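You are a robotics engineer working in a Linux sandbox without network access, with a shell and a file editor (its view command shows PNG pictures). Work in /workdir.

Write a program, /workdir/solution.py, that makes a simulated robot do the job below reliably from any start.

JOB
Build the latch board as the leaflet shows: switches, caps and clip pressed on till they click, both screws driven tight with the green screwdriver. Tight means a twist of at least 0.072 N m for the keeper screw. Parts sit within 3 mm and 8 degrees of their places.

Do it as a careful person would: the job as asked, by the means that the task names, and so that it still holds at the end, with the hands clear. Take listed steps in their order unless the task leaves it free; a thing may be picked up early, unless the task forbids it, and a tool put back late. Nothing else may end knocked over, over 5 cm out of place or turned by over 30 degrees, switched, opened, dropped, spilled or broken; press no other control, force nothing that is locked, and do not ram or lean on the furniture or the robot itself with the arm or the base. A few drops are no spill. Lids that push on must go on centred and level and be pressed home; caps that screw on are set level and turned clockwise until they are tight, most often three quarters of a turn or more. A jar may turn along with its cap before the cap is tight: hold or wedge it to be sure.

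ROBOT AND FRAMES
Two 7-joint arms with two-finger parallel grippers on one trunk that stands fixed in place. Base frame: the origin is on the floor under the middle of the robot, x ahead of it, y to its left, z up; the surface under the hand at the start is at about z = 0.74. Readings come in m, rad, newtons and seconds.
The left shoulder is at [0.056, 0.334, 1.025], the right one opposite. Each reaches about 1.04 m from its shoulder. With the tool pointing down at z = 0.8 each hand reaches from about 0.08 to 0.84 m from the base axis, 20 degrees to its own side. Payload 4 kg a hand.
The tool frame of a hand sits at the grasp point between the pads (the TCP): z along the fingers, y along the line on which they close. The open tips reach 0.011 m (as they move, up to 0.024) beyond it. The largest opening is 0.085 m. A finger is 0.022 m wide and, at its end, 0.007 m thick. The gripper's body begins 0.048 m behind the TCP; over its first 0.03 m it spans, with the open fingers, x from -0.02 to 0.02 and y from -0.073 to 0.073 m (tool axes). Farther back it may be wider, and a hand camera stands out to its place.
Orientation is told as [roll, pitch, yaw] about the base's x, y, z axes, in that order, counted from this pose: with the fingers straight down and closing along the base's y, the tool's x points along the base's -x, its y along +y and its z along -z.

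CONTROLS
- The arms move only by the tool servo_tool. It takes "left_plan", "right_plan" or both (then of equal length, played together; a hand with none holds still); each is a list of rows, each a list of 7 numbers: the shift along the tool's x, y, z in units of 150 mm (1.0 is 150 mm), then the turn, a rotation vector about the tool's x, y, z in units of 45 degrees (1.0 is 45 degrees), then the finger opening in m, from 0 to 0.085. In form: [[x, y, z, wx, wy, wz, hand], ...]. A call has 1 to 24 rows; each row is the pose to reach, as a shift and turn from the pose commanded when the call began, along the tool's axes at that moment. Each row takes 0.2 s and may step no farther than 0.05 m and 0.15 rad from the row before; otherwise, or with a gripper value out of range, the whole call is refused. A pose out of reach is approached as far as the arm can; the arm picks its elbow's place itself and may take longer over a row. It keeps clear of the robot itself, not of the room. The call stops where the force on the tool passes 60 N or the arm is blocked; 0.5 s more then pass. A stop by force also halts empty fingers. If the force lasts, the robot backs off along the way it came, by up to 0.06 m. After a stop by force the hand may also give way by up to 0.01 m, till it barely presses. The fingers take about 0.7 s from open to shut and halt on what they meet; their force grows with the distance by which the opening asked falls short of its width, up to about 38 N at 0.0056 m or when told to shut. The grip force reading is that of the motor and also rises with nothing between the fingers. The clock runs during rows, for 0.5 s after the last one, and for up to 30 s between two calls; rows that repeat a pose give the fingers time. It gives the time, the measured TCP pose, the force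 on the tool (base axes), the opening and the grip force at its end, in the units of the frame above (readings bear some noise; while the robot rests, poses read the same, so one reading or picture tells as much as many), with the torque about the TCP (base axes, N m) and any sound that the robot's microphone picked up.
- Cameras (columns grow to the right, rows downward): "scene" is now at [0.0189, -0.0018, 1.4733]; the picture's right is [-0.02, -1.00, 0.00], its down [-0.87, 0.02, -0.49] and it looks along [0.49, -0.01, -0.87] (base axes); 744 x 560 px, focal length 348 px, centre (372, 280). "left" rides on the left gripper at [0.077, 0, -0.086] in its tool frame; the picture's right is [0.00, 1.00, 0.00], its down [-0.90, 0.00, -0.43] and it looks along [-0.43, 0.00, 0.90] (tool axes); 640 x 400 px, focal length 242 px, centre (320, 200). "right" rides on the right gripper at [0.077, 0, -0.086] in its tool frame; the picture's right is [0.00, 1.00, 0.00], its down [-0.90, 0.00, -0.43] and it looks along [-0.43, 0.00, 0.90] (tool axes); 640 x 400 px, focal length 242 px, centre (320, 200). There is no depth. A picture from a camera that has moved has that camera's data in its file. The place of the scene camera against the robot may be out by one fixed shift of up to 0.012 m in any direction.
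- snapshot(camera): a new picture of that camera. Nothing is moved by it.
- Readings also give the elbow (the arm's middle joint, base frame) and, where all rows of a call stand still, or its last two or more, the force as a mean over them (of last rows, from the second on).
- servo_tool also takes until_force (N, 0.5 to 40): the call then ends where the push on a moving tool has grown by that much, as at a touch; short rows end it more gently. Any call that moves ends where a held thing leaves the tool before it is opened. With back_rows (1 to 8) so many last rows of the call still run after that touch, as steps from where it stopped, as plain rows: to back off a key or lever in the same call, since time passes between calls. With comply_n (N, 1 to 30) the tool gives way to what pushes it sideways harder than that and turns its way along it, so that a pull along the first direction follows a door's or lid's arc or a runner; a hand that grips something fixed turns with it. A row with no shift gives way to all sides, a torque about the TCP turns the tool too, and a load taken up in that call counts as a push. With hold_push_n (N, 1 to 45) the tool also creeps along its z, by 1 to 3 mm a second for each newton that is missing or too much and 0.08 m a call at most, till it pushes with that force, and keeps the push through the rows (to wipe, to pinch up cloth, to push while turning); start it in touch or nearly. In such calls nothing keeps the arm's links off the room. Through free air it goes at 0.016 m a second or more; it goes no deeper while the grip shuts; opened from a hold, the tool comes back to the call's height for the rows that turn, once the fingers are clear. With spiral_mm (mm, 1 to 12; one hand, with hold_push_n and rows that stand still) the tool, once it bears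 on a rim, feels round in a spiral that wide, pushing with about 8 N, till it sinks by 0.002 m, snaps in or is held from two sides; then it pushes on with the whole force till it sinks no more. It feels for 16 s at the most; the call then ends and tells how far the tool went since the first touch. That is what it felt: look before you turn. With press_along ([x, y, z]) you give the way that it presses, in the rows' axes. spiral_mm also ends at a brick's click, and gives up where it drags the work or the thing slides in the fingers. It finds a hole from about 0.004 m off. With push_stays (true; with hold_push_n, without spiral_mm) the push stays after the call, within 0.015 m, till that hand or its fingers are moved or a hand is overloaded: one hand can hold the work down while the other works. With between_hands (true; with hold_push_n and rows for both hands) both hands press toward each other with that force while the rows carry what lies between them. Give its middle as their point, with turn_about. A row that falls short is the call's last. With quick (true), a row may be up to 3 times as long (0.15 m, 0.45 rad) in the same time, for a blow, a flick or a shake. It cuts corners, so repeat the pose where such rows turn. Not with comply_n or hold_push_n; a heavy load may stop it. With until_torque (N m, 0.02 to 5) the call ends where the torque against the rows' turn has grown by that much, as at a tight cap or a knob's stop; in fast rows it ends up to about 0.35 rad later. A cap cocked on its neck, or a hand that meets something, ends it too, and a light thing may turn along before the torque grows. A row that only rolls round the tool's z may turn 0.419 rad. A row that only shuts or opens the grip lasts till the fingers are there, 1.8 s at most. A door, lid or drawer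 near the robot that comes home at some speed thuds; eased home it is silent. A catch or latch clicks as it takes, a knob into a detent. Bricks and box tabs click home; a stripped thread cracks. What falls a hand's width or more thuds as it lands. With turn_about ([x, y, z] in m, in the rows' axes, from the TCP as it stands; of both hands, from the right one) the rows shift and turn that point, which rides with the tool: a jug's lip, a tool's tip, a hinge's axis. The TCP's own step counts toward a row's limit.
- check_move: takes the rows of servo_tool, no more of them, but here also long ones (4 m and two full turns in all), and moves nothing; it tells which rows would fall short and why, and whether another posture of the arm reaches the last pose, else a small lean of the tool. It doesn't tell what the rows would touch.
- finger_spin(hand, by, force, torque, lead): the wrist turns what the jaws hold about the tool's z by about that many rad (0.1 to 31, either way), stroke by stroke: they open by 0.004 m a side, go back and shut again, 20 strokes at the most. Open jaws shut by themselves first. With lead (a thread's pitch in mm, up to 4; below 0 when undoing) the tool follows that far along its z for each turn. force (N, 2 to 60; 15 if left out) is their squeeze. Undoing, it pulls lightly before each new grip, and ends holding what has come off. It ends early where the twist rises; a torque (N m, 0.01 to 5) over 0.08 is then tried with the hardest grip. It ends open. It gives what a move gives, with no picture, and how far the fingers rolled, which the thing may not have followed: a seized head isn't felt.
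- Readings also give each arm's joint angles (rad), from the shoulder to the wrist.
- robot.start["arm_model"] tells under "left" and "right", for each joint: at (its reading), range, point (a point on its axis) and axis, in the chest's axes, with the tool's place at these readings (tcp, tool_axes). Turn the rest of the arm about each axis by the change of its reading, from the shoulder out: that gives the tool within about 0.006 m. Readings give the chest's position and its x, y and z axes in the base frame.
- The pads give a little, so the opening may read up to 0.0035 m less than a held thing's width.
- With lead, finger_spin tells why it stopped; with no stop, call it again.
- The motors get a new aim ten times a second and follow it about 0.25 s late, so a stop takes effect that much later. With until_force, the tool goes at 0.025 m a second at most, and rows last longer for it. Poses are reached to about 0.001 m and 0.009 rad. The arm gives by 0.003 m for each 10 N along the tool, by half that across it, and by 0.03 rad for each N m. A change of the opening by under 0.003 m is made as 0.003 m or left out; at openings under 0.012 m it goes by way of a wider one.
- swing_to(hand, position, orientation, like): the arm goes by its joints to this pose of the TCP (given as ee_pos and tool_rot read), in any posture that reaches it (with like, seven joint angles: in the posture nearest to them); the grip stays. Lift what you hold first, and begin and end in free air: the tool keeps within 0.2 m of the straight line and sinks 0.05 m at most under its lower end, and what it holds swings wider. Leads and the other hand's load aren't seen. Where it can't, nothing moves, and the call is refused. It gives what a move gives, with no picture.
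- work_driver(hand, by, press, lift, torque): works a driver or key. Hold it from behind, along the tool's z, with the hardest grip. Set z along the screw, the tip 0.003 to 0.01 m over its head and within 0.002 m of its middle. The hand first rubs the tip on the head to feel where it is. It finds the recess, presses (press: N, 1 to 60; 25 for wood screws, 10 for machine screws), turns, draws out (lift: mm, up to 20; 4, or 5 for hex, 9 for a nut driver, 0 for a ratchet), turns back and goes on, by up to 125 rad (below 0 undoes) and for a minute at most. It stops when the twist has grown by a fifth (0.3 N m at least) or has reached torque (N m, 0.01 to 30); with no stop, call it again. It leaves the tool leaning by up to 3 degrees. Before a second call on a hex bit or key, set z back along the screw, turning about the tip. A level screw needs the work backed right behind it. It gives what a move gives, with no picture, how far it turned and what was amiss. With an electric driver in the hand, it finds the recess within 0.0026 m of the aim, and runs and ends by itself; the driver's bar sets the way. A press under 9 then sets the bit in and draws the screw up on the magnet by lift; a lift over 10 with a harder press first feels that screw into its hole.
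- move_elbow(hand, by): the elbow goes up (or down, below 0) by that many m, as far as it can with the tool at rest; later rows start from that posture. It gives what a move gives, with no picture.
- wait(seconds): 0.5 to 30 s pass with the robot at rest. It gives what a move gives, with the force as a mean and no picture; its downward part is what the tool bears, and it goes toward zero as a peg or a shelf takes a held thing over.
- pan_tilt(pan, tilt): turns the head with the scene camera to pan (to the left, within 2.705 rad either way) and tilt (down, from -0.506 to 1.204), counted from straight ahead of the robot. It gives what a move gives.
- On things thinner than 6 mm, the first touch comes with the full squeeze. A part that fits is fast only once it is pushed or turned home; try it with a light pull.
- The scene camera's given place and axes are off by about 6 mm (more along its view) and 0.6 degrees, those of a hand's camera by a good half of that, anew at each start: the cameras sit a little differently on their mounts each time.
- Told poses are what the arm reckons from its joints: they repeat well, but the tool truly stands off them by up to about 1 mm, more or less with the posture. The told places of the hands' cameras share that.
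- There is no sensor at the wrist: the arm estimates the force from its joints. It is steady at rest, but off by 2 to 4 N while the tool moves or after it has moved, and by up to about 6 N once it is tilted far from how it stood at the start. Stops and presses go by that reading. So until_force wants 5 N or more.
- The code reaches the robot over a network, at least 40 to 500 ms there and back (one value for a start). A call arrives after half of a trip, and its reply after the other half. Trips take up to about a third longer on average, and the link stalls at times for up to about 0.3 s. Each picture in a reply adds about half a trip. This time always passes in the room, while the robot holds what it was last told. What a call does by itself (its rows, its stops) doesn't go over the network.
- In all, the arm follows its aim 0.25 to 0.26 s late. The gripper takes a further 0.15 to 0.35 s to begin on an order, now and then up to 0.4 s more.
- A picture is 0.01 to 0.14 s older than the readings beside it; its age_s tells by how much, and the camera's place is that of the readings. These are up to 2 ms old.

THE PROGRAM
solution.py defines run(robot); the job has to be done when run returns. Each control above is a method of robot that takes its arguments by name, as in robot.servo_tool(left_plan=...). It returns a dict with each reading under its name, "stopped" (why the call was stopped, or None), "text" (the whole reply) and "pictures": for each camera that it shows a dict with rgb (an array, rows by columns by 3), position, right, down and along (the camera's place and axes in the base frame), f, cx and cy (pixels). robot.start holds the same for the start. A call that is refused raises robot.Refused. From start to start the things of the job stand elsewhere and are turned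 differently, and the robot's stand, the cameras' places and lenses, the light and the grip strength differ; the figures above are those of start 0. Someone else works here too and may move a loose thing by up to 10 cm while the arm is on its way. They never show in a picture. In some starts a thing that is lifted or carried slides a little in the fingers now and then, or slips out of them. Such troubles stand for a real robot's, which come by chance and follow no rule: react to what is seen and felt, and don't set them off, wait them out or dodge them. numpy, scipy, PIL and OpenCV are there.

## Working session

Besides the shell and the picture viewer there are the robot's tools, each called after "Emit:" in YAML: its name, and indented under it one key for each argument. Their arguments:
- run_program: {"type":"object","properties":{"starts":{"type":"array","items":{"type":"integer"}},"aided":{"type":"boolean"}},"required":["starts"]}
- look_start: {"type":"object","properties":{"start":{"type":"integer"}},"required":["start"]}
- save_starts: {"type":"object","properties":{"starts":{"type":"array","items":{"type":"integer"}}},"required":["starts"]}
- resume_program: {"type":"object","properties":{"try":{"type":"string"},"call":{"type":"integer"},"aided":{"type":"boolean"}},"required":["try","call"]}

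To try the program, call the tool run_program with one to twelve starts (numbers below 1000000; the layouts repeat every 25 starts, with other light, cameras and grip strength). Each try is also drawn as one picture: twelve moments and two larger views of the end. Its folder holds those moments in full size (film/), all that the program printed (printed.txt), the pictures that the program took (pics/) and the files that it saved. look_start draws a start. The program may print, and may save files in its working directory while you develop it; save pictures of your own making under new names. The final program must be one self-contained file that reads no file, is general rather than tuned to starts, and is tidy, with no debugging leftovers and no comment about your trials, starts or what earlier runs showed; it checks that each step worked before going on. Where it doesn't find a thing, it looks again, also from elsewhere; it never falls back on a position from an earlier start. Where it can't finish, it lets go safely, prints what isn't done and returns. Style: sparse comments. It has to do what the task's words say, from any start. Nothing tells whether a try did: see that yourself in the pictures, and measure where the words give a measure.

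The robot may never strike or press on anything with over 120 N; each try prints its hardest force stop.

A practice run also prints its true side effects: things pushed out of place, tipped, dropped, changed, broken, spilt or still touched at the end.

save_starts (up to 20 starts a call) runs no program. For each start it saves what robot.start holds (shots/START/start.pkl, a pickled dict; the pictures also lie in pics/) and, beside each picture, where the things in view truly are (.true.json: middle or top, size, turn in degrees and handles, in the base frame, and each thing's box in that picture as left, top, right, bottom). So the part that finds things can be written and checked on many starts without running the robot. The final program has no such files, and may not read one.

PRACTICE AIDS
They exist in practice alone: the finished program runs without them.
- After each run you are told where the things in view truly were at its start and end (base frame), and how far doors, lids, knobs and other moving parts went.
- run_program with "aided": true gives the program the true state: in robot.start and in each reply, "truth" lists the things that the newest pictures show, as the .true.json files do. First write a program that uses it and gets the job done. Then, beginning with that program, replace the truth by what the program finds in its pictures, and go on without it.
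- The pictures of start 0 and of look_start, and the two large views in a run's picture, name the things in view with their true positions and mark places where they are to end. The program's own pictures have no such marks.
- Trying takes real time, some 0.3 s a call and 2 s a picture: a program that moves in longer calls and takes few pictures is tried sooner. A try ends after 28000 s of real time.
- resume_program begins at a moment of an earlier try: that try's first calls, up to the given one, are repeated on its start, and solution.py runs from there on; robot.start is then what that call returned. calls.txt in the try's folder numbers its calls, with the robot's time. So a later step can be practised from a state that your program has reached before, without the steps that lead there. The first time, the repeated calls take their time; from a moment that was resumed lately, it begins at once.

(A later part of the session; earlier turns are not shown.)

```bash
cd /workdir && cat src/30_models.py src/40_arm.py
```

```text
# ---------------------------------------------------------------- the things of the job

def at(x, y, z=0, yaw=0):
    return pose(np.array([x, y, z]) * MM, rot(EZ * yaw * DEG))


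def hole(x, y, r, z):
    return level(oval(x, y, r, 16), z), EZ


def board_shape():
    solids = [prism(rect(-104, 104, -46, 50, 4), -4, 0), box(69, 75, -3, 3, 0, 5)]
    marks = []
    for x in (-58, 0, 58):
        solids += [prism(oval(x + s * 11.1, 30 - s * 5.15, 1.25, 16), 0, 6.6) for s in (-1, 1)]
        marks += [(level(rect(x - 16.5 - w, x + 16.5 + w, 19.5 - w, 40.5 + w, 1.5 + w), 0.01), EZ) for w in (-0.7, 0.7)]
    for x in (-94, 94):
        solids.append(prism(oval(x, 30, 6.85), 0, 11))
        marks.append(hole(x, 30, 2.74, 11))
    solids += [prism(oval(x, y, 3), 0, 15) for x, y in POSTS]
    solids += [prism(oval(x, y, 1.4, 16), 0, 4.5) for x in (-53, 7) for y in (-5.8, 5.8)]
    solids += [box(69.2, 98.8, y, y + 3.1, 0, 4) for y in (-38.5, -24.6)]
    solids += [box(x, x + 3.1, -35.4, -24.6, 0, 4) for x in (69.2, 95.7)]
    shape = Shape(solids, marks)
    return shape.only((shape.points[:, 1] < 45 * MM) & (shape.points[:, 2] > -MM))


def bar_shape(beyond=-1):
    shape = Shape([prism(rect(-101, 101, -6.2, 6.2, 2.5), 0, 8)], [hole(x, 0, 2.65, 8) for x in (-94, 94)], 0.5 if beyond > 0 else 1)
    return shape.only(np.abs(shape.points[:, 0]) * (1.01 - np.abs(shape.along[:, 0]) ** 8) > beyond * MM)


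def slide_shape():
    solids = [prism(rect(-66, 66, -8, 8, 2), 0, 9)]
    for x in (-58.6, 51.7):
        barb = np.array([(3.3, -26), (11.3, -19.8), (11.3, -18.3), (3.3, -18.3)]) + [x, 0]
        solids += [box(x - 3.3, x + 3.3, -26, -8, 0, 9), prism(barb, 0, 9)]
    return Shape(solids, [(level(rect(x - 4.1, x + 4.1, -3.3, 3.3), 9), EZ) for x in (-45, 35)])


POSTS = [(-36, 0), (24, 0), (-45, -30), (35, -30)]
BOARD = board_shape()
FIXTURE = Shape([box(-129, 129, -61, 61, -10, -4)] + [
    box(*sorted((a * 90, a * 119)), *sorted((b * 35, b * 61)), -4, 3) for a in (-1, 1) for b in (-1, 1)], gap=3)
SWITCH = Shape([prism(rect(-14.6, 14.6, -8.6, 8.6, 1.5), 0, 10), box(-8.9, -6, -11.05, -8.6, 3.5, 6.5),
                box(14.6, 22.5, -4.4, -3.6, 2.8, 7.4), box(14.6, 22.5, 3.6, 4.4, 2.8, 7.4)],
               [hole(-11.1, 5.15, 1.4, 10), hole(11.1, -5.15, 1.4, 10)], 0.5)
LEVER = Shape([prism(oval(0, 0, 8, 32), 0, 8.8), box(-33, 0, -3.5, 3.5, 0, 8.8), box(-33, -26, 3.5, 16, 0, 8.8)],
              [hole(0, 0, 3.35, 8.8)], 0.5)
SLIDE = slide_shape()
CAP = Shape([lathe([(0, 7), (8.8, 7), (10, 5.8)], n=32)], gap=0.5)
CLIP = Shape([box(-7, 7, -7, 7, 0, 9), box(-7, 7, 3.8, 7, 9, 18), box(-7, 7, -7, -3.8, 9, 18)], gap=0.5)
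SPRING = Shape([lathe([(-11, 4.9), (11, 4.9)]).moved(turn(EY, np.pi / 2))], gap=0.5)
BAR, BAR_ENDS = bar_shape(), bar_shape(20)
SCREW = Shape([lathe([(-16, 1.9), (0, 1.9)], n=16), lathe([(0, 4), (3.2, 4), (4.2, 3)])], gap=0.4)
DRIVER = Shape([lathe(profile).moved(turn(EY, np.pi / 2)) for profile in (
    [(-95.5, 4), (-92, 10.1), (-87, 14.6), (-80, 16.2), (-42, 16), (-28, 14.6), (-16, 12.2)],
    [(-16, 12.2), (0, 12.8), (6, 11.6), (9, 5.5)], [(9, 2.8), (103, 2.8), (108, 0.9)])])


# ---------------------------------------------------------------- the gripper (tool axes)

DOWN = np.diag([-1.0, 1.0, -1.0])
CAMERA = pose([0.0766, 0, -0.0861], rot(-0.4445 * EY) @ rot(np.pi / 2 * EZ))
WIDE = 0.085
PAD = 0.011


def tip_depth(opening):
    """How far the fingertips reach beyond the TCP."""
    return np.sqrt(0.0575 ** 2 - (opening / 2 - 0.0057) ** 2) - 0.033


@functools.lru_cache(None)
def gripper_shape(mm):
    y, z = mm / 2 + 0.14, tip_depth(mm * MM) / MM
    solids = [lathe([(-350, 46), (-143, 46)], n=12), lathe([(-143, 38), (-72, 38)], n=12),
              box(0, 78, -48, 48, -180, -143), box(55, 100, -23, 23, -120, -74), box(-20, 20, -32, 32, -72, -47)]
    for s in (-1, 1):
        for rings in ([(z - 37.5, 11, y, y + 6.5), (z, 11, y, y + 6.5)],
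                      [(z - 38, 8, y + 5, y + 19), (z - 12, 7.5, y + 5, y + 14), (z - 3, 6, y + 5, y + 8)],
                      [(-72, 20, 5, y + 12), (z - 50, 19.5, y + 3, y + 19), (z - 38, 15, y + 5, y + 15)],
                      [(-74, 14, 30, 62 + y / 5), (z - 46, 13.5, y + 18, y + 35)]):
            solids.append(Solid([level(rect(-x, x, *sorted((s * a, s * b))), h) for h, x, a, b in rings]))
    return Shape(solids, gap=3)


def gripper(opening):
    return gripper_shape(int(round(np.clip(opening, 0, WIDE) / MM)))


@functools.lru_cache(None)
def gripper_skin(mm):
    """Close points on the fingers' ends, and sparse ones on the rest."""
    solids = gripper_shape(mm).solids
    ends = np.vstack([s.skin(2 * MM) for s in solids[5:7] + solids[9:11]])
    cut = tip_depth(mm * MM) - 0.022
    rest = np.vstack([s.skin(0.008) for s in solids])
    return ends[ends[:, 2] > cut], rest[rest[:, 2] <= cut]


def pad_lines(opening):
    """The edges of the pads that the hand's camera sees."""
    y, z = opening / MM / 2 + 0.14, tip_depth(opening) / MM
    lines = [((8, 0, 0), (-8, 0, 0)), ((-11, 0, -5), (-11, 0, -36.5)), ((11, 0.6, -3.67), (11, 5.8, -3.67)),
             ((11, 6.42, -4), (11, 6.42, -12)), ((11, 1.4, -4), (11, 1.4, -36.5)), ((11, 2, -37.5), (11, 4.5, -37.5)),
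             ((-11, 0.3, -37.5), (-11, 1.5, -37.5))]
    return Lines([(np.array(line) + [0, y, z]) * [1, s, 1] for line in lines for s in (-1, 1)])


def fit_mount(shots):
    """The camera's pose on the hand, from (view, pad lines) pairs taken in the tool's frame."""
    views, shapes = (list(k) for k in zip(*shots))
    eye, across = CAMERA[:3, 3], CAMERA[:3, :3]
    starts = [pose(across @ [a, b, 0] * MM) for a in (-4, 0, 4) for b in (-4, 0, 4)]
    rough = [fit(shapes, T, views, slack(3, 0.01), reaches=(6, 6, 4, 3, 2, 1.5), about=eye) for T in starts]
    T, _ = fit(shapes, max(rough, key=lambda r: r[1])[0], views, slack(3, 0.15), reaches=(2, 1.5, 1.5), about=eye)
    return inv(T) @ CAMERA


# ---------------------------------------------------------------- the arms

TABLE = 0.74
UPPER_ARM, FOREARM, HAND = 0.4208, 0.3143, 0.3105
ELBOW_UP = [-0.2, 0.45, -0.75, 1.45, 0.3, 1.45, 2.55]


class Trouble(Exception):
    """A step did not work."""


class Dropped(Trouble):
    """What the hand held has left it."""

    def __init__(self, kind, place):
        super().__init__(f"the {kind.name} slipped out")
        self.kind, self.place = kind, np.r_[place[:2], TABLE]


def facing(yaw, pitch=0.0):
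    """Fingers down, then pitched toward the camera's side, then turned about the vertical."""
    return rot(EZ * yaw) @ rot(EY * pitch) @ DOWN


def angle_about(a, b, axis):
    return np.arctan2(np.sum(np.cross(a, b) * axis, -1), np.sum(a * b, -1))


def between(A, B, share):
    return pose(A[:3, 3] + share * (B[:3, 3] - A[:3, 3]), A[:3, :3] @ rot(share * rotvec(inv(A) @ B)))


def line(A, B, step=0.04, swing=0.13):
    n = int(np.ceil(max(dist(A[:3, 3], B[:3, 3]) / step, np.linalg.norm(rotvec(inv(A) @ B)) / swing, 1)))
    return [between(A, B, (k + 1) / n) for k in range(n)]


class Link:
    """The robot, with its newest readings and the count of the snaps that it has heard."""

    def __init__(self, robot):
        self.robot, self.readings, self.snaps = robot, dict(robot.start), 0

    def call(self, control, **arguments):
        try:
            reply = getattr(self.robot, control)(**arguments)
        except self.robot.Refused as refusal:
            raise Trouble(f"{control} was refused: {refusal}")
        self.readings.update(reply)
        self.snaps += "heard: snap" in reply["text"]
        return reply


class Arm:
    def __init__(self, link, name):
        self.link, self.name, self.side = link, name, 1 if name == "left" else -1
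        joints = link.robot.start["arm_model"][name]["point"]
        self.shoulder = np.array(joints[1]) + link.robot.start["chest position"]
        self.mount, self.mat, self.grip = CAMERA, None, WIDE
        self.load, self.width = None, 0.0

    def reading(self, key):
        return np.array(self.link.readings[f"{self.name}_{key}"], float)

    @property
    def T(self):
        return pose(self.reading("ee_pos"), Rotation.from_euler("xyz", self.reading("tool_rot")).as_matrix() @ DOWN)

    @property
    def opening(self):
        return float(self.reading("opening"))

    @property
    def twist(self):
        return self.side * self.reading("joint angles")[6]

    @property
    def tangled(self):
        """Whether its shoulder or its wrist is bent the other way than `posture` takes it to be."""
        joints = self.reading("joint angles")
        return abs(joints[0]) > 1.9 or abs(joints[2]) > 2.2 or joints[5] < 0.1

    @property
    def wields(self):
        """Whether it holds the screwdriver from behind."""
        return bool(self.load and self.load.kind is SCREWDRIVER and self.load.T[2, 0] > 0.9)

    def posture(self, T, swivel=20 * DEG):
        """Distance from shoulder to wrist, and the three wrist angles, with the elbow up and out."""
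        z = T[..., :3, 2]
        span = T[..., :3, 3] - HAND * z - self.shoulder
        d, u = np.linalg.norm(span, axis=-1, keepdims=True), unit(span)
        up = unit(EZ - u * u[..., 2:])
        bulge = up * np.cos(swivel) + self.side * np.cross(up, u) * np.sin(swivel)
        part = np.clip((d * d + UPPER_ARM ** 2 - FOREARM ** 2) / (2 * d), 0, UPPER_ARM)
        forearm = unit(span - u * part - bulge * np.sqrt(UPPER_ARM ** 2 - part ** 2))
        hinge = unit(np.cross(forearm, z))
        return (d[..., 0], angle_about(np.cross(bulge, u), hinge, forearm),
                np.arccos(np.clip(np.sum(forearm * z, -1), -1, 1)), angle_about(-hinge, T[..., :3, 1], z))

    def strain(self, T):
        """How awkward a pose is: 0 is easy, and from 1 on it counts as out of reach."""
        d, roll, bend, twist = self.posture(T)
        return np.max([(d - 0.68) / 0.042, (0.33 - d) / 0.05, (np.abs(roll) - 1.5) / 0.6, (0.7 - bend) / 0.25,
                       (bend - 1.6) / 0.3, (np.abs(twist) - 2.4) / 0.6, 0 * d], 0)

    def play(self, poses, grip=None, **options):
        """Runs through the poses. Rows count from the commanded pose, for which the measured one stands in."""
        self.grip = self.grip if grip is None else float(np.clip(grip, 0, WIDE))
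        start, poses, reply = self.T, list(poses), None
        while poses:
            steps = [inv(start) @ T for T in poses[:24]]
            rows = [[*map(float, S[:3, 3] / 0.15), *map(float, rotvec(S) / (np.pi / 4)), self.grip] for S in steps]
            reply = self.servo(rows, **options)
            if reply["stopped"]:
                break
            start, poses = poses[:24][-1], poses[24:]
        return reply

    def servo(self, rows, **options):
        reply = self.link.call("servo_tool", **{f"{self.name}_plan": rows}, **options)
        self.check_load(reply)
        return reply

    def check_load(self, reply):
        if self.load and ("left the tool" in reply["text"] or self.opening < 0.4 * self.width):
            load, self.load = self.load, None
            raise Dropped(load.kind, apply(self.T @ load.T, load.kind.middle))

    def roll(self, angle):
        angles = np.linspace(0, angle, int(np.ceil(abs(angle) / 0.4)) + 1)
        return self.servo([[0, 0, 0, 0, 0, float(a / (np.pi / 4)), self.grip] for a in [*angles, angle]])

    def through(self, *stops, grip=None, rest=0, step=0.04, **options):
        """Goes in straight lines from stop to stop."""
        poses = []
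        for A, B in zip((self.T,) + stops, stops):
            poses += line(A, B, step) + [B]
        return self.play(poses[:-1] + poses[-1:] * rest, grip, **options)

    def route(self, start, goal, twist=None):
        """A straight way on which the hand rolls the way that the last joint allows."""
        za, zb = start[:3, 2], goal[:3, 2]
        tilt = unit(np.cross(za, zb)) * np.arccos(np.clip(za @ zb, -1, 1))
        roll = angle_about(rot(tilt) @ start[:3, 0], goal[:3, 0], zb)

        def way(roll, n):
            return [pose(start[:3, 3] + s * (goal[:3, 3] - start[:3, 3]), rot(s * tilt) @ start[:3, :3] @ rot(s * roll * EZ))
                    for s in np.arange(n + 1) / n]
        twists = np.unwrap(self.posture(np.array(way(roll, 30)))[3])
        twist = twists[0] if twist is None else twist
        roll -= 2 * np.pi * np.round((twists[-1] + twist + wrap(twists[0] - twist) - twists[0]) / (2 * np.pi))
        n = max(dist(start[:3, 3], goal[:3, 3]) / 0.04, np.hypot(roll, np.linalg.norm(tilt)) / 0.14, 1)
        return way(roll, int(np.ceil(n)))[1:]

    def is_at(self, goal, within=0.004, degrees=2.5):
        return dist(self.T[:3, 3], goal[:3, 3]) < within and np.linalg.norm(rotvec(inv(self.T) @ goal)) < degrees * DEG

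        return self.play([self.T] * 3, opening)

    def rise(self, by, **options):
        return self.through(shifted(self.T, EZ * by), rest=1, **options)

    def feel_down(self, to, force=6):
        """Sinks slowly toward a pose; tells whether it met something on the way."""
        return bool(self.through(to, step=2.5 * MM, rest=1, until_force=force)["stopped"])

    def push(self, force, rows=8, **options):
        self.play([self.T] * rows, hold_push_n=force, press_along=[float(k) for k in -self.T[2, :3]], **options)

    def look(self):
        view = View(self.link.call("snapshot", camera=self.name)["pictures"][self.name], self.T @ self.mount)
        for solid in gripper(self.opening).solids[4:]:
            view.paint(solid, self.T, view.blind)
        view.blind = cv2.dilate(view.blind, np.ones((3, 3), np.uint8))
        return view

    def calibrate(self):
        """Finds where the camera sits on the hand, from the pads at several openings."""
        shots = []
        for opening in (0.055, 0.012, 0.03, WIDE):
            self.play([self.T] * 5, opening)
            picture = self.link.call("snapshot", camera=self.name)["pictures"][self.name]
            shots.append((View(picture, CAMERA), pad_lines(self.opening)))
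        self.mount = fit_mount(shots)
```

```bash
cd /workdir && cat src/90_driver.py
```

```text
# ---------------------------------------------------------------- driving the screws

TIP = np.array([108, 0, 0]) * MM
STROKE = 1.5 * np.pi
BEHIND = [pose([-0.05, 0, 0], np.c_[s * EY, s * EZ, EX]) for s in (1, -1)]
NECK = pose([-0.006, 0, 0.002], np.c_[EX, -EY, -EZ])
AFTER, BESIDE = (0, 0, -0.075), (0.04, 0, -0.05)


def exchange(giver):
    """Where the driver passes between the hand at its neck and the hand behind it."""
    x, z = unit([0, giver.side, -1]), unit([0, giver.side, 1])
    return pose([0.48, 0, 0.89], np.c_[x, np.cross(z, x), z])


def stance(arm, place, tip):
    """How the hand stands as a stroke begins at this place, and its lean, which is no more than the reach asks."""
    across = np.cross(-EZ, unit((place - arm.shoulder) * [1, 1, 0]))
    for lean in np.arange(0, 25, 0.5) * DEG:
        R = rot(across * lean) @ DOWN
        reach, _, _, twist = arm.posture(pose(place + 0.012 * EZ - R @ tip, R))
        if reach < 0.712:
            break
    return R @ rot(-EZ * (twist + STROKE / 2 + 0.2)), lean


class Job(Fitter):
    """Adds the work with the screwdriver."""

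    def __init__(self, robot):
        super().__init__(robot)
        self.driver_home = None

    def fit_driver(self, arm, views, others, freedom):
        """Finds the driver in a hand from views that are given in that hand's frame."""
        starts = [turn(EY, pitch * DEG) @ arm.load.T for pitch in (0, -3, 3, -7, 7)]
        T, found = max((fit(DRIVER, T, views, freedom, others=others, reaches=(8, 6, 4, 3, 2, 1.5), about=np.zeros(3))
                        for T in starts), key=lambda f: f[1])
        if found < 0.3:
            raise Trouble("the screwdriver does not show where the hand should hold it")
        arm.load.T = T
        return found

    def measure_driver(self, arm):
        views = [a.look().seen_from(arm.T) for a in self.arms]
        hands = [(gripper(a.opening), inv(arm.T) @ a.T) for a in self.arms]
        return self.fit_driver(arm, views, hands, slack([3, 0.5, 3], [0.5, 3, 0.5]))

    def true_up(self, arm):
        """Measures the tip from three sides with the other hand's camera, so that the camera's errors cancel."""
        views = []
        for twist in np.copysign(2 * np.pi / 3, arm.twist) * np.array([1, 0, -1]):
            arm.roll(twist - arm.twist)
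            views.append(self.other(arm).look().seen_from(arm.T))
        return self.fit_driver(arm, views, [(gripper(arm.opening), np.eye(4))], slack([2, 1, 2], [1.5, 2, 0.5]))

    def meet(self, giver):
        """Brings the driver to the exchange, and the other hand before it. Gives that hand's grasp."""
        taker, back = self.other(giver), giver.wields
        D = exchange(taker if back else giver)
        self.travel(giver, D @ inv(giver.load.T))
        G = NECK if back else min(BEHIND, key=lambda G: taker.strain(D @ G))
        self.travel(taker, D @ G @ pose(BESIDE if back else AFTER), 0.055, alone=False)
        return G

    def hand_over(self, giver):
        """Passes the driver from a grip at its neck to one from behind, or back."""
        taker, back, G = self.other(giver), giver.wields, self.meet(giver)
        self.measure_driver(giver)
        D = giver.T @ giver.load.T
        if taker.through(D @ G @ pose([0, 0, -0.04]), D @ G, step=0.005, rest=1, until_force=12)["stopped"]:
            taker.through(taker.T @ pose([0, 0, -0.07]))
            raise Trouble("the second hand met the screwdriver too soon")
        taker.play([taker.T] * 5, 0.0)
        if not 0.02 < taker.opening < 0.036:
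            taker.set_grip(0.055)
            taker.through(taker.T @ pose([0, 0, -0.07]))
            raise Trouble("the second hand did not close on the screwdriver")
        held = inv(taker.T) @ D
        held[1, 3] = 0
        giver.load, taker.load, taker.width = None, Part(SCREWDRIVER, 0, held, 1), taker.opening
        giver.set_grip(0.055)
        giver.through(giver.T @ pose([0, 0, -0.03]), giver.T @ pose(AFTER if back else BESIDE), rest=1)
        self.measure_driver(taker)

    def put_driver_down(self):
        for arm in self.arms:
            if arm.wields:
                self.hand_over(arm)
        for arm in self.arms:
            if arm.load and arm.strain(self.driver_home @ inv(arm.load.T)) < 0.9:
                self.lay_down(arm, self.driver_home, 0)
            elif arm.load:
                self.set_aside(arm)

    def fetch_driver(self, arm):
        """Gets the driver into this hand, held from behind, and measures its tip."""
        if arm.wields:
            self.meet(arm)
        else:
            self.put_driver_down()
            giver = self.other(arm)
            self.take(SCREWDRIVER, [exchange(giver)], giver)
            self.measure_hold(giver, giver.look())
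            self.hand_over(giver)
        self.true_up(arm)

    def spot_driver(self):
        self.lose(self.find(SCREWDRIVER, self.bench.board[:3, 3])[0])
        return self.find(SCREWDRIVER, self.bench.board[:3, 3])[0]

    def mark_driver(self):
        self.driver_home = self.spot_driver().T

    def return_driver(self):
        self.put_driver_down()
        for _ in range(3):
            driver, home = self.spot_driver(), self.driver_home
            if dist(driver.place, apply(home, SCREWDRIVER.middle)) < 0.02 and driver.T[:3, 0] @ home[:3, 0] > np.cos(12 * DEG):
                return
            self.lay_down(self.take(SCREWDRIVER, [home]).arm, home, 0)
        raise Trouble("the screwdriver would not stay in its place")

    def head(self, seat):
        return apply(self.bench.board @ seat.local, EZ * 4.2 * MM)

    def aim(self, arm, seat, R):
        """Measures the board from two sides of a screw. Gives the hand's pose with the tip on the head."""
        tip, views, drivers = apply(arm.load.T, TIP), [], []
        for side in (R @ rot(EZ * np.pi), R):
            self.travel(arm, pose(self.head(seat) + EZ * 0.015 - side @ tip, side))
            views.append(arm.look())
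            drivers.append((DRIVER, arm.T @ arm.load.T))
        for _ in range(2):
            found = self.measure_board(views, self.head(seat), drivers)
        if found < 0.3:
            raise Trouble("the board does not show where it should lie")
        return pose(self.head(seat) - R @ tip, R)

    def twirl(self, arm, angle, step, torque):
        """Turns the driver about its tip while pressing; tells whether the twist came up to this torque."""
        start, tip = arm.T, pose(apply(arm.load.T, TIP))
        poses = [start @ tip @ turn(EZ, a) @ inv(tip) for a in np.arange(0, angle + step / 2, step)]
        return "torque grew" in arm.play(poses, hold_push_n=10, until_torque=torque)["text"]

    def withdraw(self, arm, seat):
        """Eases the tip out of a tight screw. If the board rises with it, it is set down and the tip wiggled."""
        start, board = arm.T, self.bench.board
        far = apply(board, seat.local[:3, 3] * [-1, 1, 0])
        for wiggle in (0, 0.04, 0.1):
            arm.play([shifted(start @ turn(EZ, -wiggle * (k % 2)), EZ * 0.3 * MM * min(k, 20)) for k in range(23)])
            others = self.on_board() + [(DRIVER, arm.T @ arm.load.T)]
            T, _ = fit(BOARD, board, [arm.look()], slack([1.5, 1.5, 0.2], [0.5, 2, 0.5]), board[:3, :3], others, about=far)
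            if (T @ seat.local - board @ seat.local)[2, 3] < 2.2 * MM:
                break
            arm.through(start, step=MM, until_force=10)
        arm.rise(0.03)

    def drive(self, seat):
        """Turns a screw in, stroke by stroke, till it is tight."""
        leans = {arm: stance(arm, self.head(seat), 0.158 * EZ)[1] for arm in self.arms}
        arm = min(self.arms, key=lambda a: max(leans[a], 3 * DEG) - DEG * a.wields)
        self.fetch_driver(arm)
        tip, depths = apply(arm.load.T, TIP), []
        T = self.aim(arm, seat, stance(arm, self.head(seat), tip)[0])

        def depth():
            return (apply(T, tip) - apply(arm.T, tip))[2]
        while len(depths) < 4 or depths[-1] > depths[-4] + 0.4 * MM:
            arm.through(shifted(T, EZ * 0.003), rest=2)
            arm.feel_down(shifted(T, -EZ * 0.011), 5)
            if depth() > min([0.009] + [d + 0.003 for d in depths[-1:]]):
                raise Trouble("the tip went down beside the screw")
            tight = self.twirl(arm, STROKE, 0.14, 0.3) and self.twirl(arm, 0.8, 0.08, 0.22)
            depths.append(depth())
            self.report(len(depths), apply(arm.T, tip) - self.head(seat), tight)
            if tight and depths[-1] > 2.5 * MM:
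                return self.withdraw(arm, seat)
            arm.rise(0.004, step=MM)
            arm.rise(0.008 + max(depths[-1], 0))
            arm.roll(0.4 - (angle_about(T[:3, 0], arm.T[:3, 0], T[:3, 2]) + 0.4) % (2 * np.pi))
        raise Trouble("the screw does not follow the screwdriver")

    def report(self, *a):
        pass

    def finish(self):
        """Puts away what the hands hold, and parks them."""
        with contextlib.suppress(Trouble):
            self.insist(self.put_driver_down if self.driver_home is not None else self.recover, tries=3)
        for arm in self.arms:
            with contextlib.suppress(Trouble):
                self.insist(self.park, arm, tries=3)


def run(robot):
    job, seats = Job(robot), leaflet()
    steps = ([("find the board and the parts", job.survey)]
             + [(f"seat the {seat.kind.name}", functools.partial(job.install, seat)) for seat in seats]
             + [("find the screwdriver", job.mark_driver)]
             + [("drive a screw tight", functools.partial(job.drive, seat)) for seat in seats[-2:]]
             + [("put the screwdriver back", job.return_driver)])
    try:
        while steps:
            job.insist(steps[0][1])
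            steps.pop(0)
    except Trouble:
        print("not done:", ", ".join(name for name, _ in steps))
    job.finish()
```

```bash
cd /workdir && cat src/50_kinds.py src/55_seeing.py src/60_bench.py
```

```text
# ---------------------------------------------------------------- kinds of parts

# Colours as (log red / green, log blue / green), less those of the mat.
TINTS = {"mat": (0, 0), "plain": (0.16, 0.12), "red": (0.98, 0.02), "orange": (0.66, -0.45), "wood": (0.39, -0.27),
         "yellow": (0.34, -0.84), "blue": (-0.17, 0.55), "green": (-0.45, -0.36)}
UPRIGHT, UPSIDE_DOWN, ON_EDGE, ON_END = np.eye(4), turn(EX, np.pi), turn(EX, -np.pi / 2), turn(EY, np.pi / 2)


class Grip:
    """A way to pinch a part, in mm. lean: how far (degrees) the hand may lean if it is to seat the part from
    this grip; None if the grip only serves to lay the part down another way."""

    def __init__(self, point, axis, width, lean=None):
        self.point, self.axis, self.width, self.lean = np.array(point) * MM, axis, width * MM, lean


class Kind:
    """rests: the ways it can lie, each with the turn after which it looks the same again. It is seated from
    the first of them, and the first `usual` are the likely ones."""

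    def __init__(self, name, shape, tint, rests, grips, usual=1):
        self.name, self.shape, self.tint, self.grips, self.usual = name, shape, tint, grips, usual
        self.rests = []
        for T, period in rests:
            corners = apply(T, shape.corners)
            low, high = corners.min(0), corners.max(0)
            self.rests.append((pose(-np.r_[(low + high)[:2] / 2, low[2]]) @ T, period * DEG))
        self.middle = (shape.corners.min(0) + shape.corners.max(0)) / 2
        self.radius = float(np.linalg.norm(shape.corners - self.middle, axis=1).max())

    def lying(self, rest, x, y, yaw):
        return pose([x, y, TABLE], rot(EZ * yaw)) @ self.rests[rest][0]


def switch_kind(name, tint):
    return Kind(name, SWITCH, tint, [(UPRIGHT, 360), (UPSIDE_DOWN, 360), (ON_EDGE, 360)],
                [Grip((6.5, 0, 5), EY, 17.2, 30), Grip((0, 0, 5), EZ, 10)])


BLACK_SWITCH, GREY_SWITCH = switch_kind("black switch", "plain"), switch_kind("grey switch", "plain")
RED_SWITCH = switch_kind("red switch", "red")
CAM_LEVER = Kind("cam lever", LEVER, "orange", [(UPRIGHT, 360), (UPSIDE_DOWN, 360), (ON_EDGE @ UPSIDE_DOWN, 360)],
                 [Grip((-12.5, 2, 4.4), EX, 41, 25), Grip((0, 0, 4.4), EY, 16), Grip((-14, 0, 4.4), EZ, 8.8)])
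LATCH_SLIDE = Kind("latch slide", SLIDE, "plain", [(UPRIGHT, 360), (UPSIDE_DOWN, 360), (ON_EDGE, 360)],
                   [Grip((x, 0, 4.5), EY, 16, 30) for x in (0, -20, 15)] + [Grip((0, 0, 4.5), EZ, 9)])
PUSH_CAP = Kind("cap", CAP, "blue", [(UPRIGHT, 0), (ON_END, 360), (UPSIDE_DOWN, 0)], [Grip((0, 0, 5), EY, 14, 25)])
WIRE_CLIP = Kind("clip", CLIP, "green", [(UPRIGHT, 180), (ON_END, 360), (ON_EDGE, 360), (UPSIDE_DOWN, 180)],
                 [Grip((0, 0, 9), EX, 14, 25), Grip((0, 0, 9), EY, 14, 25)], usual=3)
RETURN_SPRING = Kind("spring", SPRING, "plain", [(UPRIGHT, 180)], [Grip((0, 0, 0), EY, 9.7, 25)])
KEEPER_BAR = Kind("keeper bar", BAR, "yellow", [(UPRIGHT, 180), (ON_EDGE, 180)],
                  [Grip((x, 0, 4), EY, 12.4, 30) for x in (0, -30, 30)] + [Grip((x, 0, 4), EY, 12.4) for x in (-60, 60)]
                  + [Grip((0, 0, 4), EZ, 8)])
KEEPER_SCREW = Kind("screw", SCREW, "plain", [(turn(EY, 81 * DEG), 360), (UPSIDE_DOWN, 0)], [Grip((0, 0, 2), EY, 8, 7)])
SCREWDRIVER = Kind("screwdriver", DRIVER, "green", [(turn(EY, 2 * DEG), 360)], [Grip((-6, 0, 0), EY, 25, 12)])
KINDS = (BLACK_SWITCH, RED_SWITCH, GREY_SWITCH, CAM_LEVER, LATCH_SLIDE, PUSH_CAP, WIRE_CLIP, RETURN_SPRING, KEEPER_BAR,
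         KEEPER_SCREW, SCREWDRIVER)
SHINY = (KEEPER_SCREW, RETURN_SPRING)
TERMINALS = np.array([(x, y, 6) for x in (18, 20, 22) for y in (-4, 4)]) * MM


# ---------------------------------------------------------------- telling the parts in a picture

BARE, OWN, ALIKE, HIDDEN = range(4)


def log_colours(view):
    logs = np.log(cv2.GaussianBlur(view.rgb, (0, 0), 0.7) + 3)
    return logs[..., ::2] - logs[..., 1:2], logs.mean(2)


def mat_colour(view, guess=(-0.13, -0.19), radii=(0.2, 0.12, 0.06)):
    colour = log_colours(view)[0][::4, ::4][view.blind[::4, ::4] == 0]
    for radius in radii:
        near = np.linalg.norm(colour - guess, axis=1) < radius
        guess = np.median(colour[near], 0) if near.sum() > 200 else guess
    return guess


def grown(mask, by=1):
    return cv2.dilate(mask.astype(np.uint8), np.ones((2 * by + 1,) * 2, np.uint8)) > 0


def tinted(view, names):
    return np.isin(view.tint, [list(TINTS).index(name) for name in names.split()])


def classify(view, mat):
    """Gives the view, for each pixel, `tint` (an index into TINTS), `shade` (log brightness over the mat's),
    `taken` (not the mat), `pale` (a trace of grey) and `lime` (green in full light)."""
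    colour, bright = log_colours(view)
    colour = colour - mat_colour(view, mat, (0.06, 0.05)).astype(np.float32)
    bare = ((np.linalg.norm(colour, axis=2) < 0.07) & (view.blind == 0)).astype(np.float32)
    small = [cv2.GaussianBlur(cv2.resize(k, None, fx=0.125, fy=0.125, interpolation=cv2.INTER_AREA), (0, 0), 2.5)
             for k in (bright * bare, bare)]
    usual = float(np.sum(bright * bare) / max(bare.sum(), 1))
    view.shade = bright - cv2.resize((small[0] + 0.01 * usual) / (small[1] + 0.01), bright.shape[::-1])
    view.tint = np.argmin([np.sum((colour - np.float32(t)) ** 2, 2) for t in TINTS.values()], 0).astype(np.uint8)
    rough = cv2.morphologyEx(bright, cv2.MORPH_GRADIENT, np.ones((3, 3), np.uint8))
    coloured = grown(view.tint > 1, 2)
    view.tint[(view.tint == 0) & ((view.shade < -0.7) | (view.shade > 0.3) | (rough > 0.36))] = 1
    view.taken = (view.tint > 0) & (view.blind == 0)
    view.tint[(view.tint == 1) & coloured] = 0
    view.pale = (colour @ unit(TINTS["plain"]) > 0.055) & ~coloured
    view.lime = (colour @ unit(TINTS["green"]) > 0.06) & (view.shade > 0.12)
    return view


def region(view, kind):
    """The pixels that have this kind's colours, with small gaps closed."""
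    mask = view.taken if kind is SCREWDRIVER else tinted(view, kind.tint)
    if kind is CAM_LEVER:
        mask |= grown(mask) & tinted(view, "wood")
    if kind in SHINY:
        mask |= view.pale & grown(mask, 3)
    if kind is WIRE_CLIP:
        mask |= view.lime & grown(mask, 20)
    size = max(int(0.0035 * view.f / (view.eye[2] - TABLE)) | 1, 3) if kind in SHINY + (SCREWDRIVER,) else 3
    brush = cv2.getStructuringElement(cv2.MORPH_ELLIPSE, (size, size))
    return ndimage.binary_fill_holes(cv2.morphologyEx((mask & (view.blind == 0)).astype(np.uint8), cv2.MORPH_CLOSE, brush))


def overlap(view, shape, T, crop, corner):
    """How well a silhouette matches the blob in a crop with this top left corner, and the silhouette's middle."""
    canvas = np.zeros(crop.shape, np.uint8)
    uv = np.rint((np.clip(view.pixels(apply(T, shape.corners)), -4000, 4000) - corner) * 16).astype(np.int32)
    for solid in np.split(uv, shape.ends):
        cv2.fillConvexPoly(canvas, cv2.convexHull(solid), 1, cv2.LINE_8, 4)
    m, n = cv2.moments(canvas), np.bincount(crop[canvas > 0], minlength=4)
    share = (n[OWN] + n[ALIKE]) / (n[BARE] + n[ALIKE] + 0.3 * n[HIDDEN] + np.count_nonzero(crop == OWN))
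    return share, np.array([m["m10"], m["m01"]]) / max(m["m00"], 1) + corner


def brass_share(view, points):
    uv = view.pixels(points)[None].astype(np.float32)
    brass = grown(tinted(view, "orange wood yellow")).astype(np.float32)
    return float(cv2.remap(brass, uv[..., 0], uv[..., 1], cv2.INTER_NEAREST).mean())


class Part:
    """A loose part as it was seen: how it lies, and how well that fits the picture."""

    def __init__(self, kind, rest, T, score):
        self.kind, self.rest, self.T, self.score = kind, rest, T, score

    @property
    def place(self):
        return apply(self.T, self.kind.middle)


def lengthwise(view, kind, T, others=()):
    """Moves the bar along itself till its ends and holes match, which its long edges leave open."""
    if kind is not KEEPER_BAR:
        return T
    fits = [fit(BAR_ENDS, T @ at(x, 0), [view], slack([2, 0.3, 0.05], 0.03), T[:3, :3], others, (3, 2, 1.5)) for x in range(-18, 19, 2)]
    P, found = max(fits, key=lambda f: f[1] * min(len(visible_edges(BAR_ENDS, f[0], view, others)) / 30, 1))
    return P if found > 0.35 else T


def match(view, kind, crop, corner, rests):
    """The pose in which a part of this kind explains a blob best."""
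    pixels = np.argwhere(crop == OWN)[:, ::-1] + corner
    spot = view.ground(pixels.mean(0), TABLE + 0.005)
    spread_out = view.ground(pixels, spot[2]) - spot
    axis = np.linalg.svd(spread_out, full_matrices=False)[2][0]
    low, high = np.percentile(spread_out @ axis, [0.5, 99.5])
    long = kind.radius > 0.05
    slides = (0, low + kind.radius, high - kind.radius) if long and high - low < 1.9 * kind.radius else (0,)

    def centred(rest, yaw, slide=0):
        T = kind.lying(rest, *spot[:2], yaw)
        T = shifted(T, spot + slide * axis - view.ground(overlap(view, kind.shape, T, crop, corner)[1], spot[2]))
        return overlap(view, kind.shape, T, crop, corner)[0], rest, yaw, T
    tried = []
    for rest, slide in itertools.product(rests, slides):
        yaws = np.arange(0, max(kind.rests[rest][1], 1e-3), np.pi if long else 12 * DEG) + np.arctan2(axis[1], axis[0])
        row = [centred(rest, yaw, slide) for yaw in yaws]
        tried += [r for k, r in enumerate(row) if len(row) < 3 or r[0] >= max(row[k - 1][0], row[(k + 1) % len(row)][0])]
    tried.sort(key=lambda r: -r[0])
    best, shade = None, np.median(view.shade[pixels[:, 1], pixels[:, 0]])
    for share, rest, yaw, T in (r for r in tried[:5] if r[0] > max(0.4, tried[0][0] - 0.15)):
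        if kind in SHINY:
            share, _, _, T = max((centred(rest, yaw + a * DEG) for a in range(-8, 9, 2)), key=lambda r: r[0])
            score = share + (0.15 if kind is RETURN_SPRING else 0.08)
        else:
            T, found = fit(kind.shape, T, [view], slack([3, 3, 0.01], [0.01, 0.01, 5]), reaches=(4, 3, 2, 1.5))
            score = 0.6 * overlap(view, kind.shape, T, crop, corner)[0] + 0.6 * found
        if kind.shape is SWITCH:
            score += 0.2 * brass_share(view, apply(T, TERMINALS)) - 0.1
        if kind in (BLACK_SWITCH, GREY_SWITCH):
            score -= np.clip((shade + 0.3) * (1 if kind is BLACK_SWITCH else -1), 0, 0.3)
        score -= 0.05 * (rest >= kind.usual)
        if best is None or score > best.score:
            best = Part(kind, rest, T, score)
    return best


def sightings(view, kind, hidden, near=None, within=1.0, any_rest=False):
    """The blobs in a view that look like a part of this kind, the best first."""
    hidden = np.pad(hidden[2:-2, 2:-2] | (view.blind[2:-2, 2:-2] > 0), 2, constant_values=True)
    labels, _ = ndimage.label(region(view, kind) & ~hidden, np.ones((3, 3)))
    coded = np.pad(np.where(hidden, HIDDEN, ALIKE * (labels > 0)).astype(np.uint8), 400, constant_values=HIDDEN)
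    found = []
    for label, (rows, columns) in enumerate(ndimage.find_objects(labels), 1):
        pixels = np.argwhere(labels[rows, columns] == label)[:, ::-1] + [columns.start, rows.start]
        spot = view.ground(pixels.mean(0), TABLE + 0.005)
        if len(pixels) < 12 or near is not None and dist(spot[:2], near[:2]) > within or dist(spot, view.eye) > 0.5:
            continue
        span = cv2.minEnclosingCircle(view.ground(pixels, spot[2])[:, :2].astype(np.float32) / MM)[1] * MM
        cut = not all(view.shows(pixels + d).all() for d in ((0, 2), (0, -2), (2, 0), (-2, 0)))
        if cut and kind.radius < 0.05 or not 0.5 * kind.radius < span < 1.2 * kind.radius + 0.003:
            continue
        uv = view.pixels(apply(kind.lying(0, *spot[:2], 0), kind.shape.corners))
        margin = int(min(0.6 * np.ptp(uv, axis=0).max() + 3, 400))
        corner, end = pixels.min(0) - margin, pixels.max(0) + margin
        crop = coded[corner[1] + 400:end[1] + 401, corner[0] + 400:end[0] + 401].copy()
        crop[tuple((pixels - corner).T[::-1])] = OWN
        seen = match(view, kind, crop, corner, range(len(kind.rests) if any_rest else kind.usual))
        found += [seen] if seen else []
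    return sorted(found, key=lambda s: -s.score)


def track(view, part):
    """Finds a part by its edges alone, if it lies about as it was last seen."""
    starts = [shifted(part.T, np.array([x, y, 0]) * MM) for x, y in oval(0, 0, 3, 5)]
    T, found = max((fit(part.kind.shape, T, [view], slack([3, 3, 0.01], [0.01, 0.01, 5]), reaches=(6, 4, 3, 2, 1.5))
                    for T in starts), key=lambda f: f[1])
    body = (view.cover(part.kind.shape, T) > 0) & (view.blind == 0)
    return Part(part.kind, part.rest, T, 0.6 * (found + np.count_nonzero(region(view, part.kind)[body]) / (body.sum() + 20)))


def looks_like(view, kind, T):
    """Whether what shows at this pose on the board has the part's colour, its shade or its glitter."""
    cover = view.cover(kind.shape, T) > 0
    body, ring = (mask & (view.blind == 0) for mask in (~grown(~cover, 2), grown(cover, 8) & ~cover))
    if not body.any():
        return False
    if kind in SHINY:
        return np.median(np.linalg.norm(np.dstack(view.slopes)[body], axis=1) / (view.rgb[body].mean(1) + 10)) > 0.14
    dark = np.median(view.shade[body]) < np.percentile(view.shade[ring], 75) - 0.17
    return dark if kind.tint == "plain" else region(view, kind)[body].mean() > 0.4 or dark and kind is WIRE_CLIP


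# ---------------------------------------------------------------- the bench

CORNER, CELL, CELLS = np.array([0.24, -0.75]), 0.003, (260, 500)
CREDIBLE = 0.66


class Relief:
    """The height of whatever stands on the table, mm by mm."""

    def __init__(self, heights, things):
        self.fine = cv2.resize(heights, None, fx=CELL / MM, fy=CELL / MM, interpolation=cv2.INTER_NEAREST)
        solids = [(apply(T, solid.corners), margin) for shape, T, margin in things for solid in shape.solids]
        for corners, margin in solids:
            hull = cv2.convexHull(np.stack(self.index(corners)[::-1], 1).astype(np.int32))
            u, v, w, h = np.array(cv2.boundingRect(hull)) + [-4, -4, 8, 8]
            patch = self.fine[max(v, 0):v + h, max(u, 0):u + w]
            mask = cv2.fillConvexPoly(np.zeros(patch.shape, np.uint8), hull - [max(u, 0), max(v, 0)], 1)
            np.maximum(patch, corners[:, 2].max() * grown(mask, margin), out=patch)
        self.coarse = cv2.dilate(self.fine, np.ones((9, 9), np.uint8)) + 2 * MM

    def index(self, points):
        index = ((points[..., :2] - CORNER + CELL / 2) / MM).astype(int)
        return tuple(np.clip(index[..., k], 0, n - 1) for k, n in enumerate(self.fine.shape))

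    def room(self, T, opening, load=None):
        """How far the hand, with the points of its load, may sink from this pose."""
        ends, rest = gripper_skin(int(round(min(opening, WIDE) / MM)))
        ends, rest = apply(T, ends), apply(T, rest if load is None else np.vstack([rest, load]))
        return min((ends[:, 2] - self.fine[self.index(ends)]).min(), (rest[:, 2] - self.coarse[self.index(rest)]).min())


class Bench:
    """What is known of the table: the board, the loose and the seated parts, and what else is in the way."""

    def __init__(self):
        self.cells = np.dstack([*(np.indices(CELLS) * CELL + CORNER[:, None, None]), np.full(CELLS, TABLE)])
        self.board, self.fixture, self.tape = None, None, -1.0
        self.loose, self.seated, self.failed = [], [], []
        self.big = self.clutter = np.zeros(CELLS, bool)
        self.heights = np.full(CELLS, TABLE, np.float32)

    def cell(self, points):
        index = np.rint((points[..., :2] - CORNER) / CELL).astype(int)
        return tuple(np.clip(index[..., k], 0, n - 1) for k, n in enumerate(CELLS))

    def footprint(self, shape, T, margin):
        mask = np.zeros(CELLS, np.uint8)
        for solid in shape.solids:
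            cv2.fillConvexPoly(mask, cv2.convexHull(np.stack(self.cell(apply(T, solid.corners))[::-1], 1).astype(np.int32)), 1)
        return grown(mask, margin)

    def chart(self, views, tumbled=()):
        """Takes stock of the table from views all over it."""
        seen, bare, yellow = (np.zeros(CELLS, bool) for _ in range(3))
        for view in views:
            uv = view.pixels(self.cells)
            shown = view.shows(uv) & (np.linalg.norm(self.cells - view.eye, axis=2) < 0.45)
            u, v = np.rint(uv[shown]).astype(int).T
            seen |= shown
            bare[shown] |= ~view.taken[v, u]
            yellow[shown] |= tinted(view, "yellow")[v, u]
        taken, yellow = seen & ~bare, yellow & ~bare
        bulky = ndimage.binary_opening(ndimage.binary_fill_holes(taken & ~grown(yellow)), np.ones((17, 17)))
        if self.board is None:
            self.find_board(views, bulky)
        local = apply(inv(self.fixture), self.cells)
        counts, edges = np.histogram(local[yellow][:, 0], np.arange(-0.8, -0.2, CELL))
        if counts.max() * CELL > 0.25:
            self.tape = float(np.mean(edges[:-1][counts > counts.max() / 2])) + CELL / 2
            taken &= np.abs(local[..., 0] - self.tape) > 0.014
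        fixture = self.footprint(FIXTURE, self.fixture, 3)
        behind = np.cumsum(np.maximum.accumulate(bulky & (local[..., 1] > 0.11), 0), 0)
        self.big = (bulky & ~fixture) | (behind > 0)
        leaflet = np.minimum(2.1 * CELL * ndimage.maximum_filter(behind, 5), 0.3)
        self.heights = np.float32(TABLE + np.maximum(leaflet, 0.045 * (self.big & (behind == 0))))
        self.clutter, self.loose = taken & ~fixture & ~grown(self.big, 2), []
        self.take_in([part for view in views for kind in KINDS for part in self.spot(view, kind, any_rest=kind in tumbled)])

    def find_board(self, views, bulky):
        labels, count = ndimage.label(bulky)
        fits = []
        for label in range(1, count + 1):
            centre, size, angle = cv2.minAreaRect(self.cells[labels == label][:, :2].astype(np.float32) / MM)
            if abs(max(size) - 258) + abs(min(size) - 122) < 60:
                start = at(*centre, TABLE / MM + 10, angle + 90 * (size[0] < size[1]))
                near = sorted(views, key=lambda v: dist(v.ground(v.centre, TABLE), start[:3, 3]))[:4]
                for half in (0, np.pi):
                    T, _ = fit(FIXTURE, start @ turn(EZ, half), near, slack([4, 4, 0.1], [0.01, 0.01, 2]))
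                    fits.append(fit(BOARD, T, near, slack([3, 3, 0.3], [0.02, 0.02, 1])) + (T,))
        if not any(found > 0.3 for _, found, _ in fits):
            raise Trouble("the board was not found")
        self.board, _, self.fixture = max(fits, key=lambda f: f[1])

    def spot(self, view, kind, near=None, within=1.0, any_rest=False):
        """The loose parts of this kind that a view shows on this side of the tape."""
        if not hasattr(view, "table"):
            view.table = view.ground(np.dstack(np.indices(view.blind.shape)[::-1]), TABLE)
            covers = [view.cover(shape, T) for shape, T, _ in self.mounted()]
            view.hidden = grown(np.any(covers + [self.big[self.cell(view.table)]], 0))
        hidden = view.hidden
        if kind is KEEPER_BAR:
            hidden = hidden | (np.abs(apply(inv(self.fixture), view.table)[..., 0] - self.tape) < 0.011)
        return [p for p in sightings(view, kind, hidden, near, within, any_rest) if p.score > CREDIBLE and self.ours(p.place)]

    def take_in(self, parts):
        """Notes the best reading of each thing seen, in place of what was thought to lie there."""
        kept = []
        for part in sorted(parts, key=lambda p: -p.score - p.kind.radius):
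            if not any(self.clash(part, other) for other in kept):
                kept.append(part)
                self.clutter = self.clutter & ~self.footprint(part.kind.shape, part.T, 3)
        self.loose = [old for old in self.loose if not any(self.clash(old, part) for part in kept)] + kept

    def forget(self, part):
        """Counts what was taken for a part as clutter."""
        self.loose.remove(part)
        self.clutter = self.clutter | self.footprint(part.kind.shape, part.T, 0)

    @staticmethod
    def clash(a, b):
        return dist(a.place, b.place) < (0.6 * a.kind.radius + 0.002 if a.kind is b.kind else 0.007) or any(
            q.kind.shape.depth(apply(inv(q.T), p.place)) > -MM for p, q in ((a, b), (b, a)))

    def unexplained(self, kind):
        """Where things lie that no view has made out, those nearest in size to this kind first."""
        labels, count = ndimage.label(self.clutter, np.ones((3, 3)))
        spots = [self.cells[labels == label] for label in range(1, count + 1)]
        spots = [s for s in spots if len(s) > 1 and self.ours(s.mean(0)) and 0.3 < s[0, 0] < 0.92 and s[0, 1] > -0.6]
        return [s.mean(0) for s in sorted(spots, key=lambda s: abs(np.log(dist(s.min(0), s.max(0)) / (2 * kind.radius))))]

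    def ours(self, place):
        return apply(inv(self.fixture), place)[0] > self.tape - 0.035

    def mounted(self):
        return [(FIXTURE, self.fixture, 1), (BOARD, self.board, 0)] + [
            (shape, self.board @ local, 0) for shape, local in self.seated]

    def relief(self, without=None):
        clutter = grown(ndimage.binary_opening(self.clutter, np.ones((2, 2))), 0)
        return Relief(np.maximum(self.heights, np.float32(TABLE + 0.02) * clutter),
                      self.mounted() + [(p.kind.shape, p.T, 2) for p in self.loose if p is not without])

    def free_spot(self, kind, without=None):
        """A place within easy reach of both arms with room all round it."""
        taken = self.relief(without).fine[1::3, 1::3] > TABLE + MM
        room = np.minimum(ndimage.distance_transform_edt(~taken) * CELL, kind.radius + 0.06)
        x, y = self.cells[..., 0], self.cells[..., 1]
        merit = room - 0.1 * np.hypot(1.5 * (x - 0.47), y) - (x < 0.34)
        return self.cells[np.unravel_index(np.argmax(merit), CELLS)]
```

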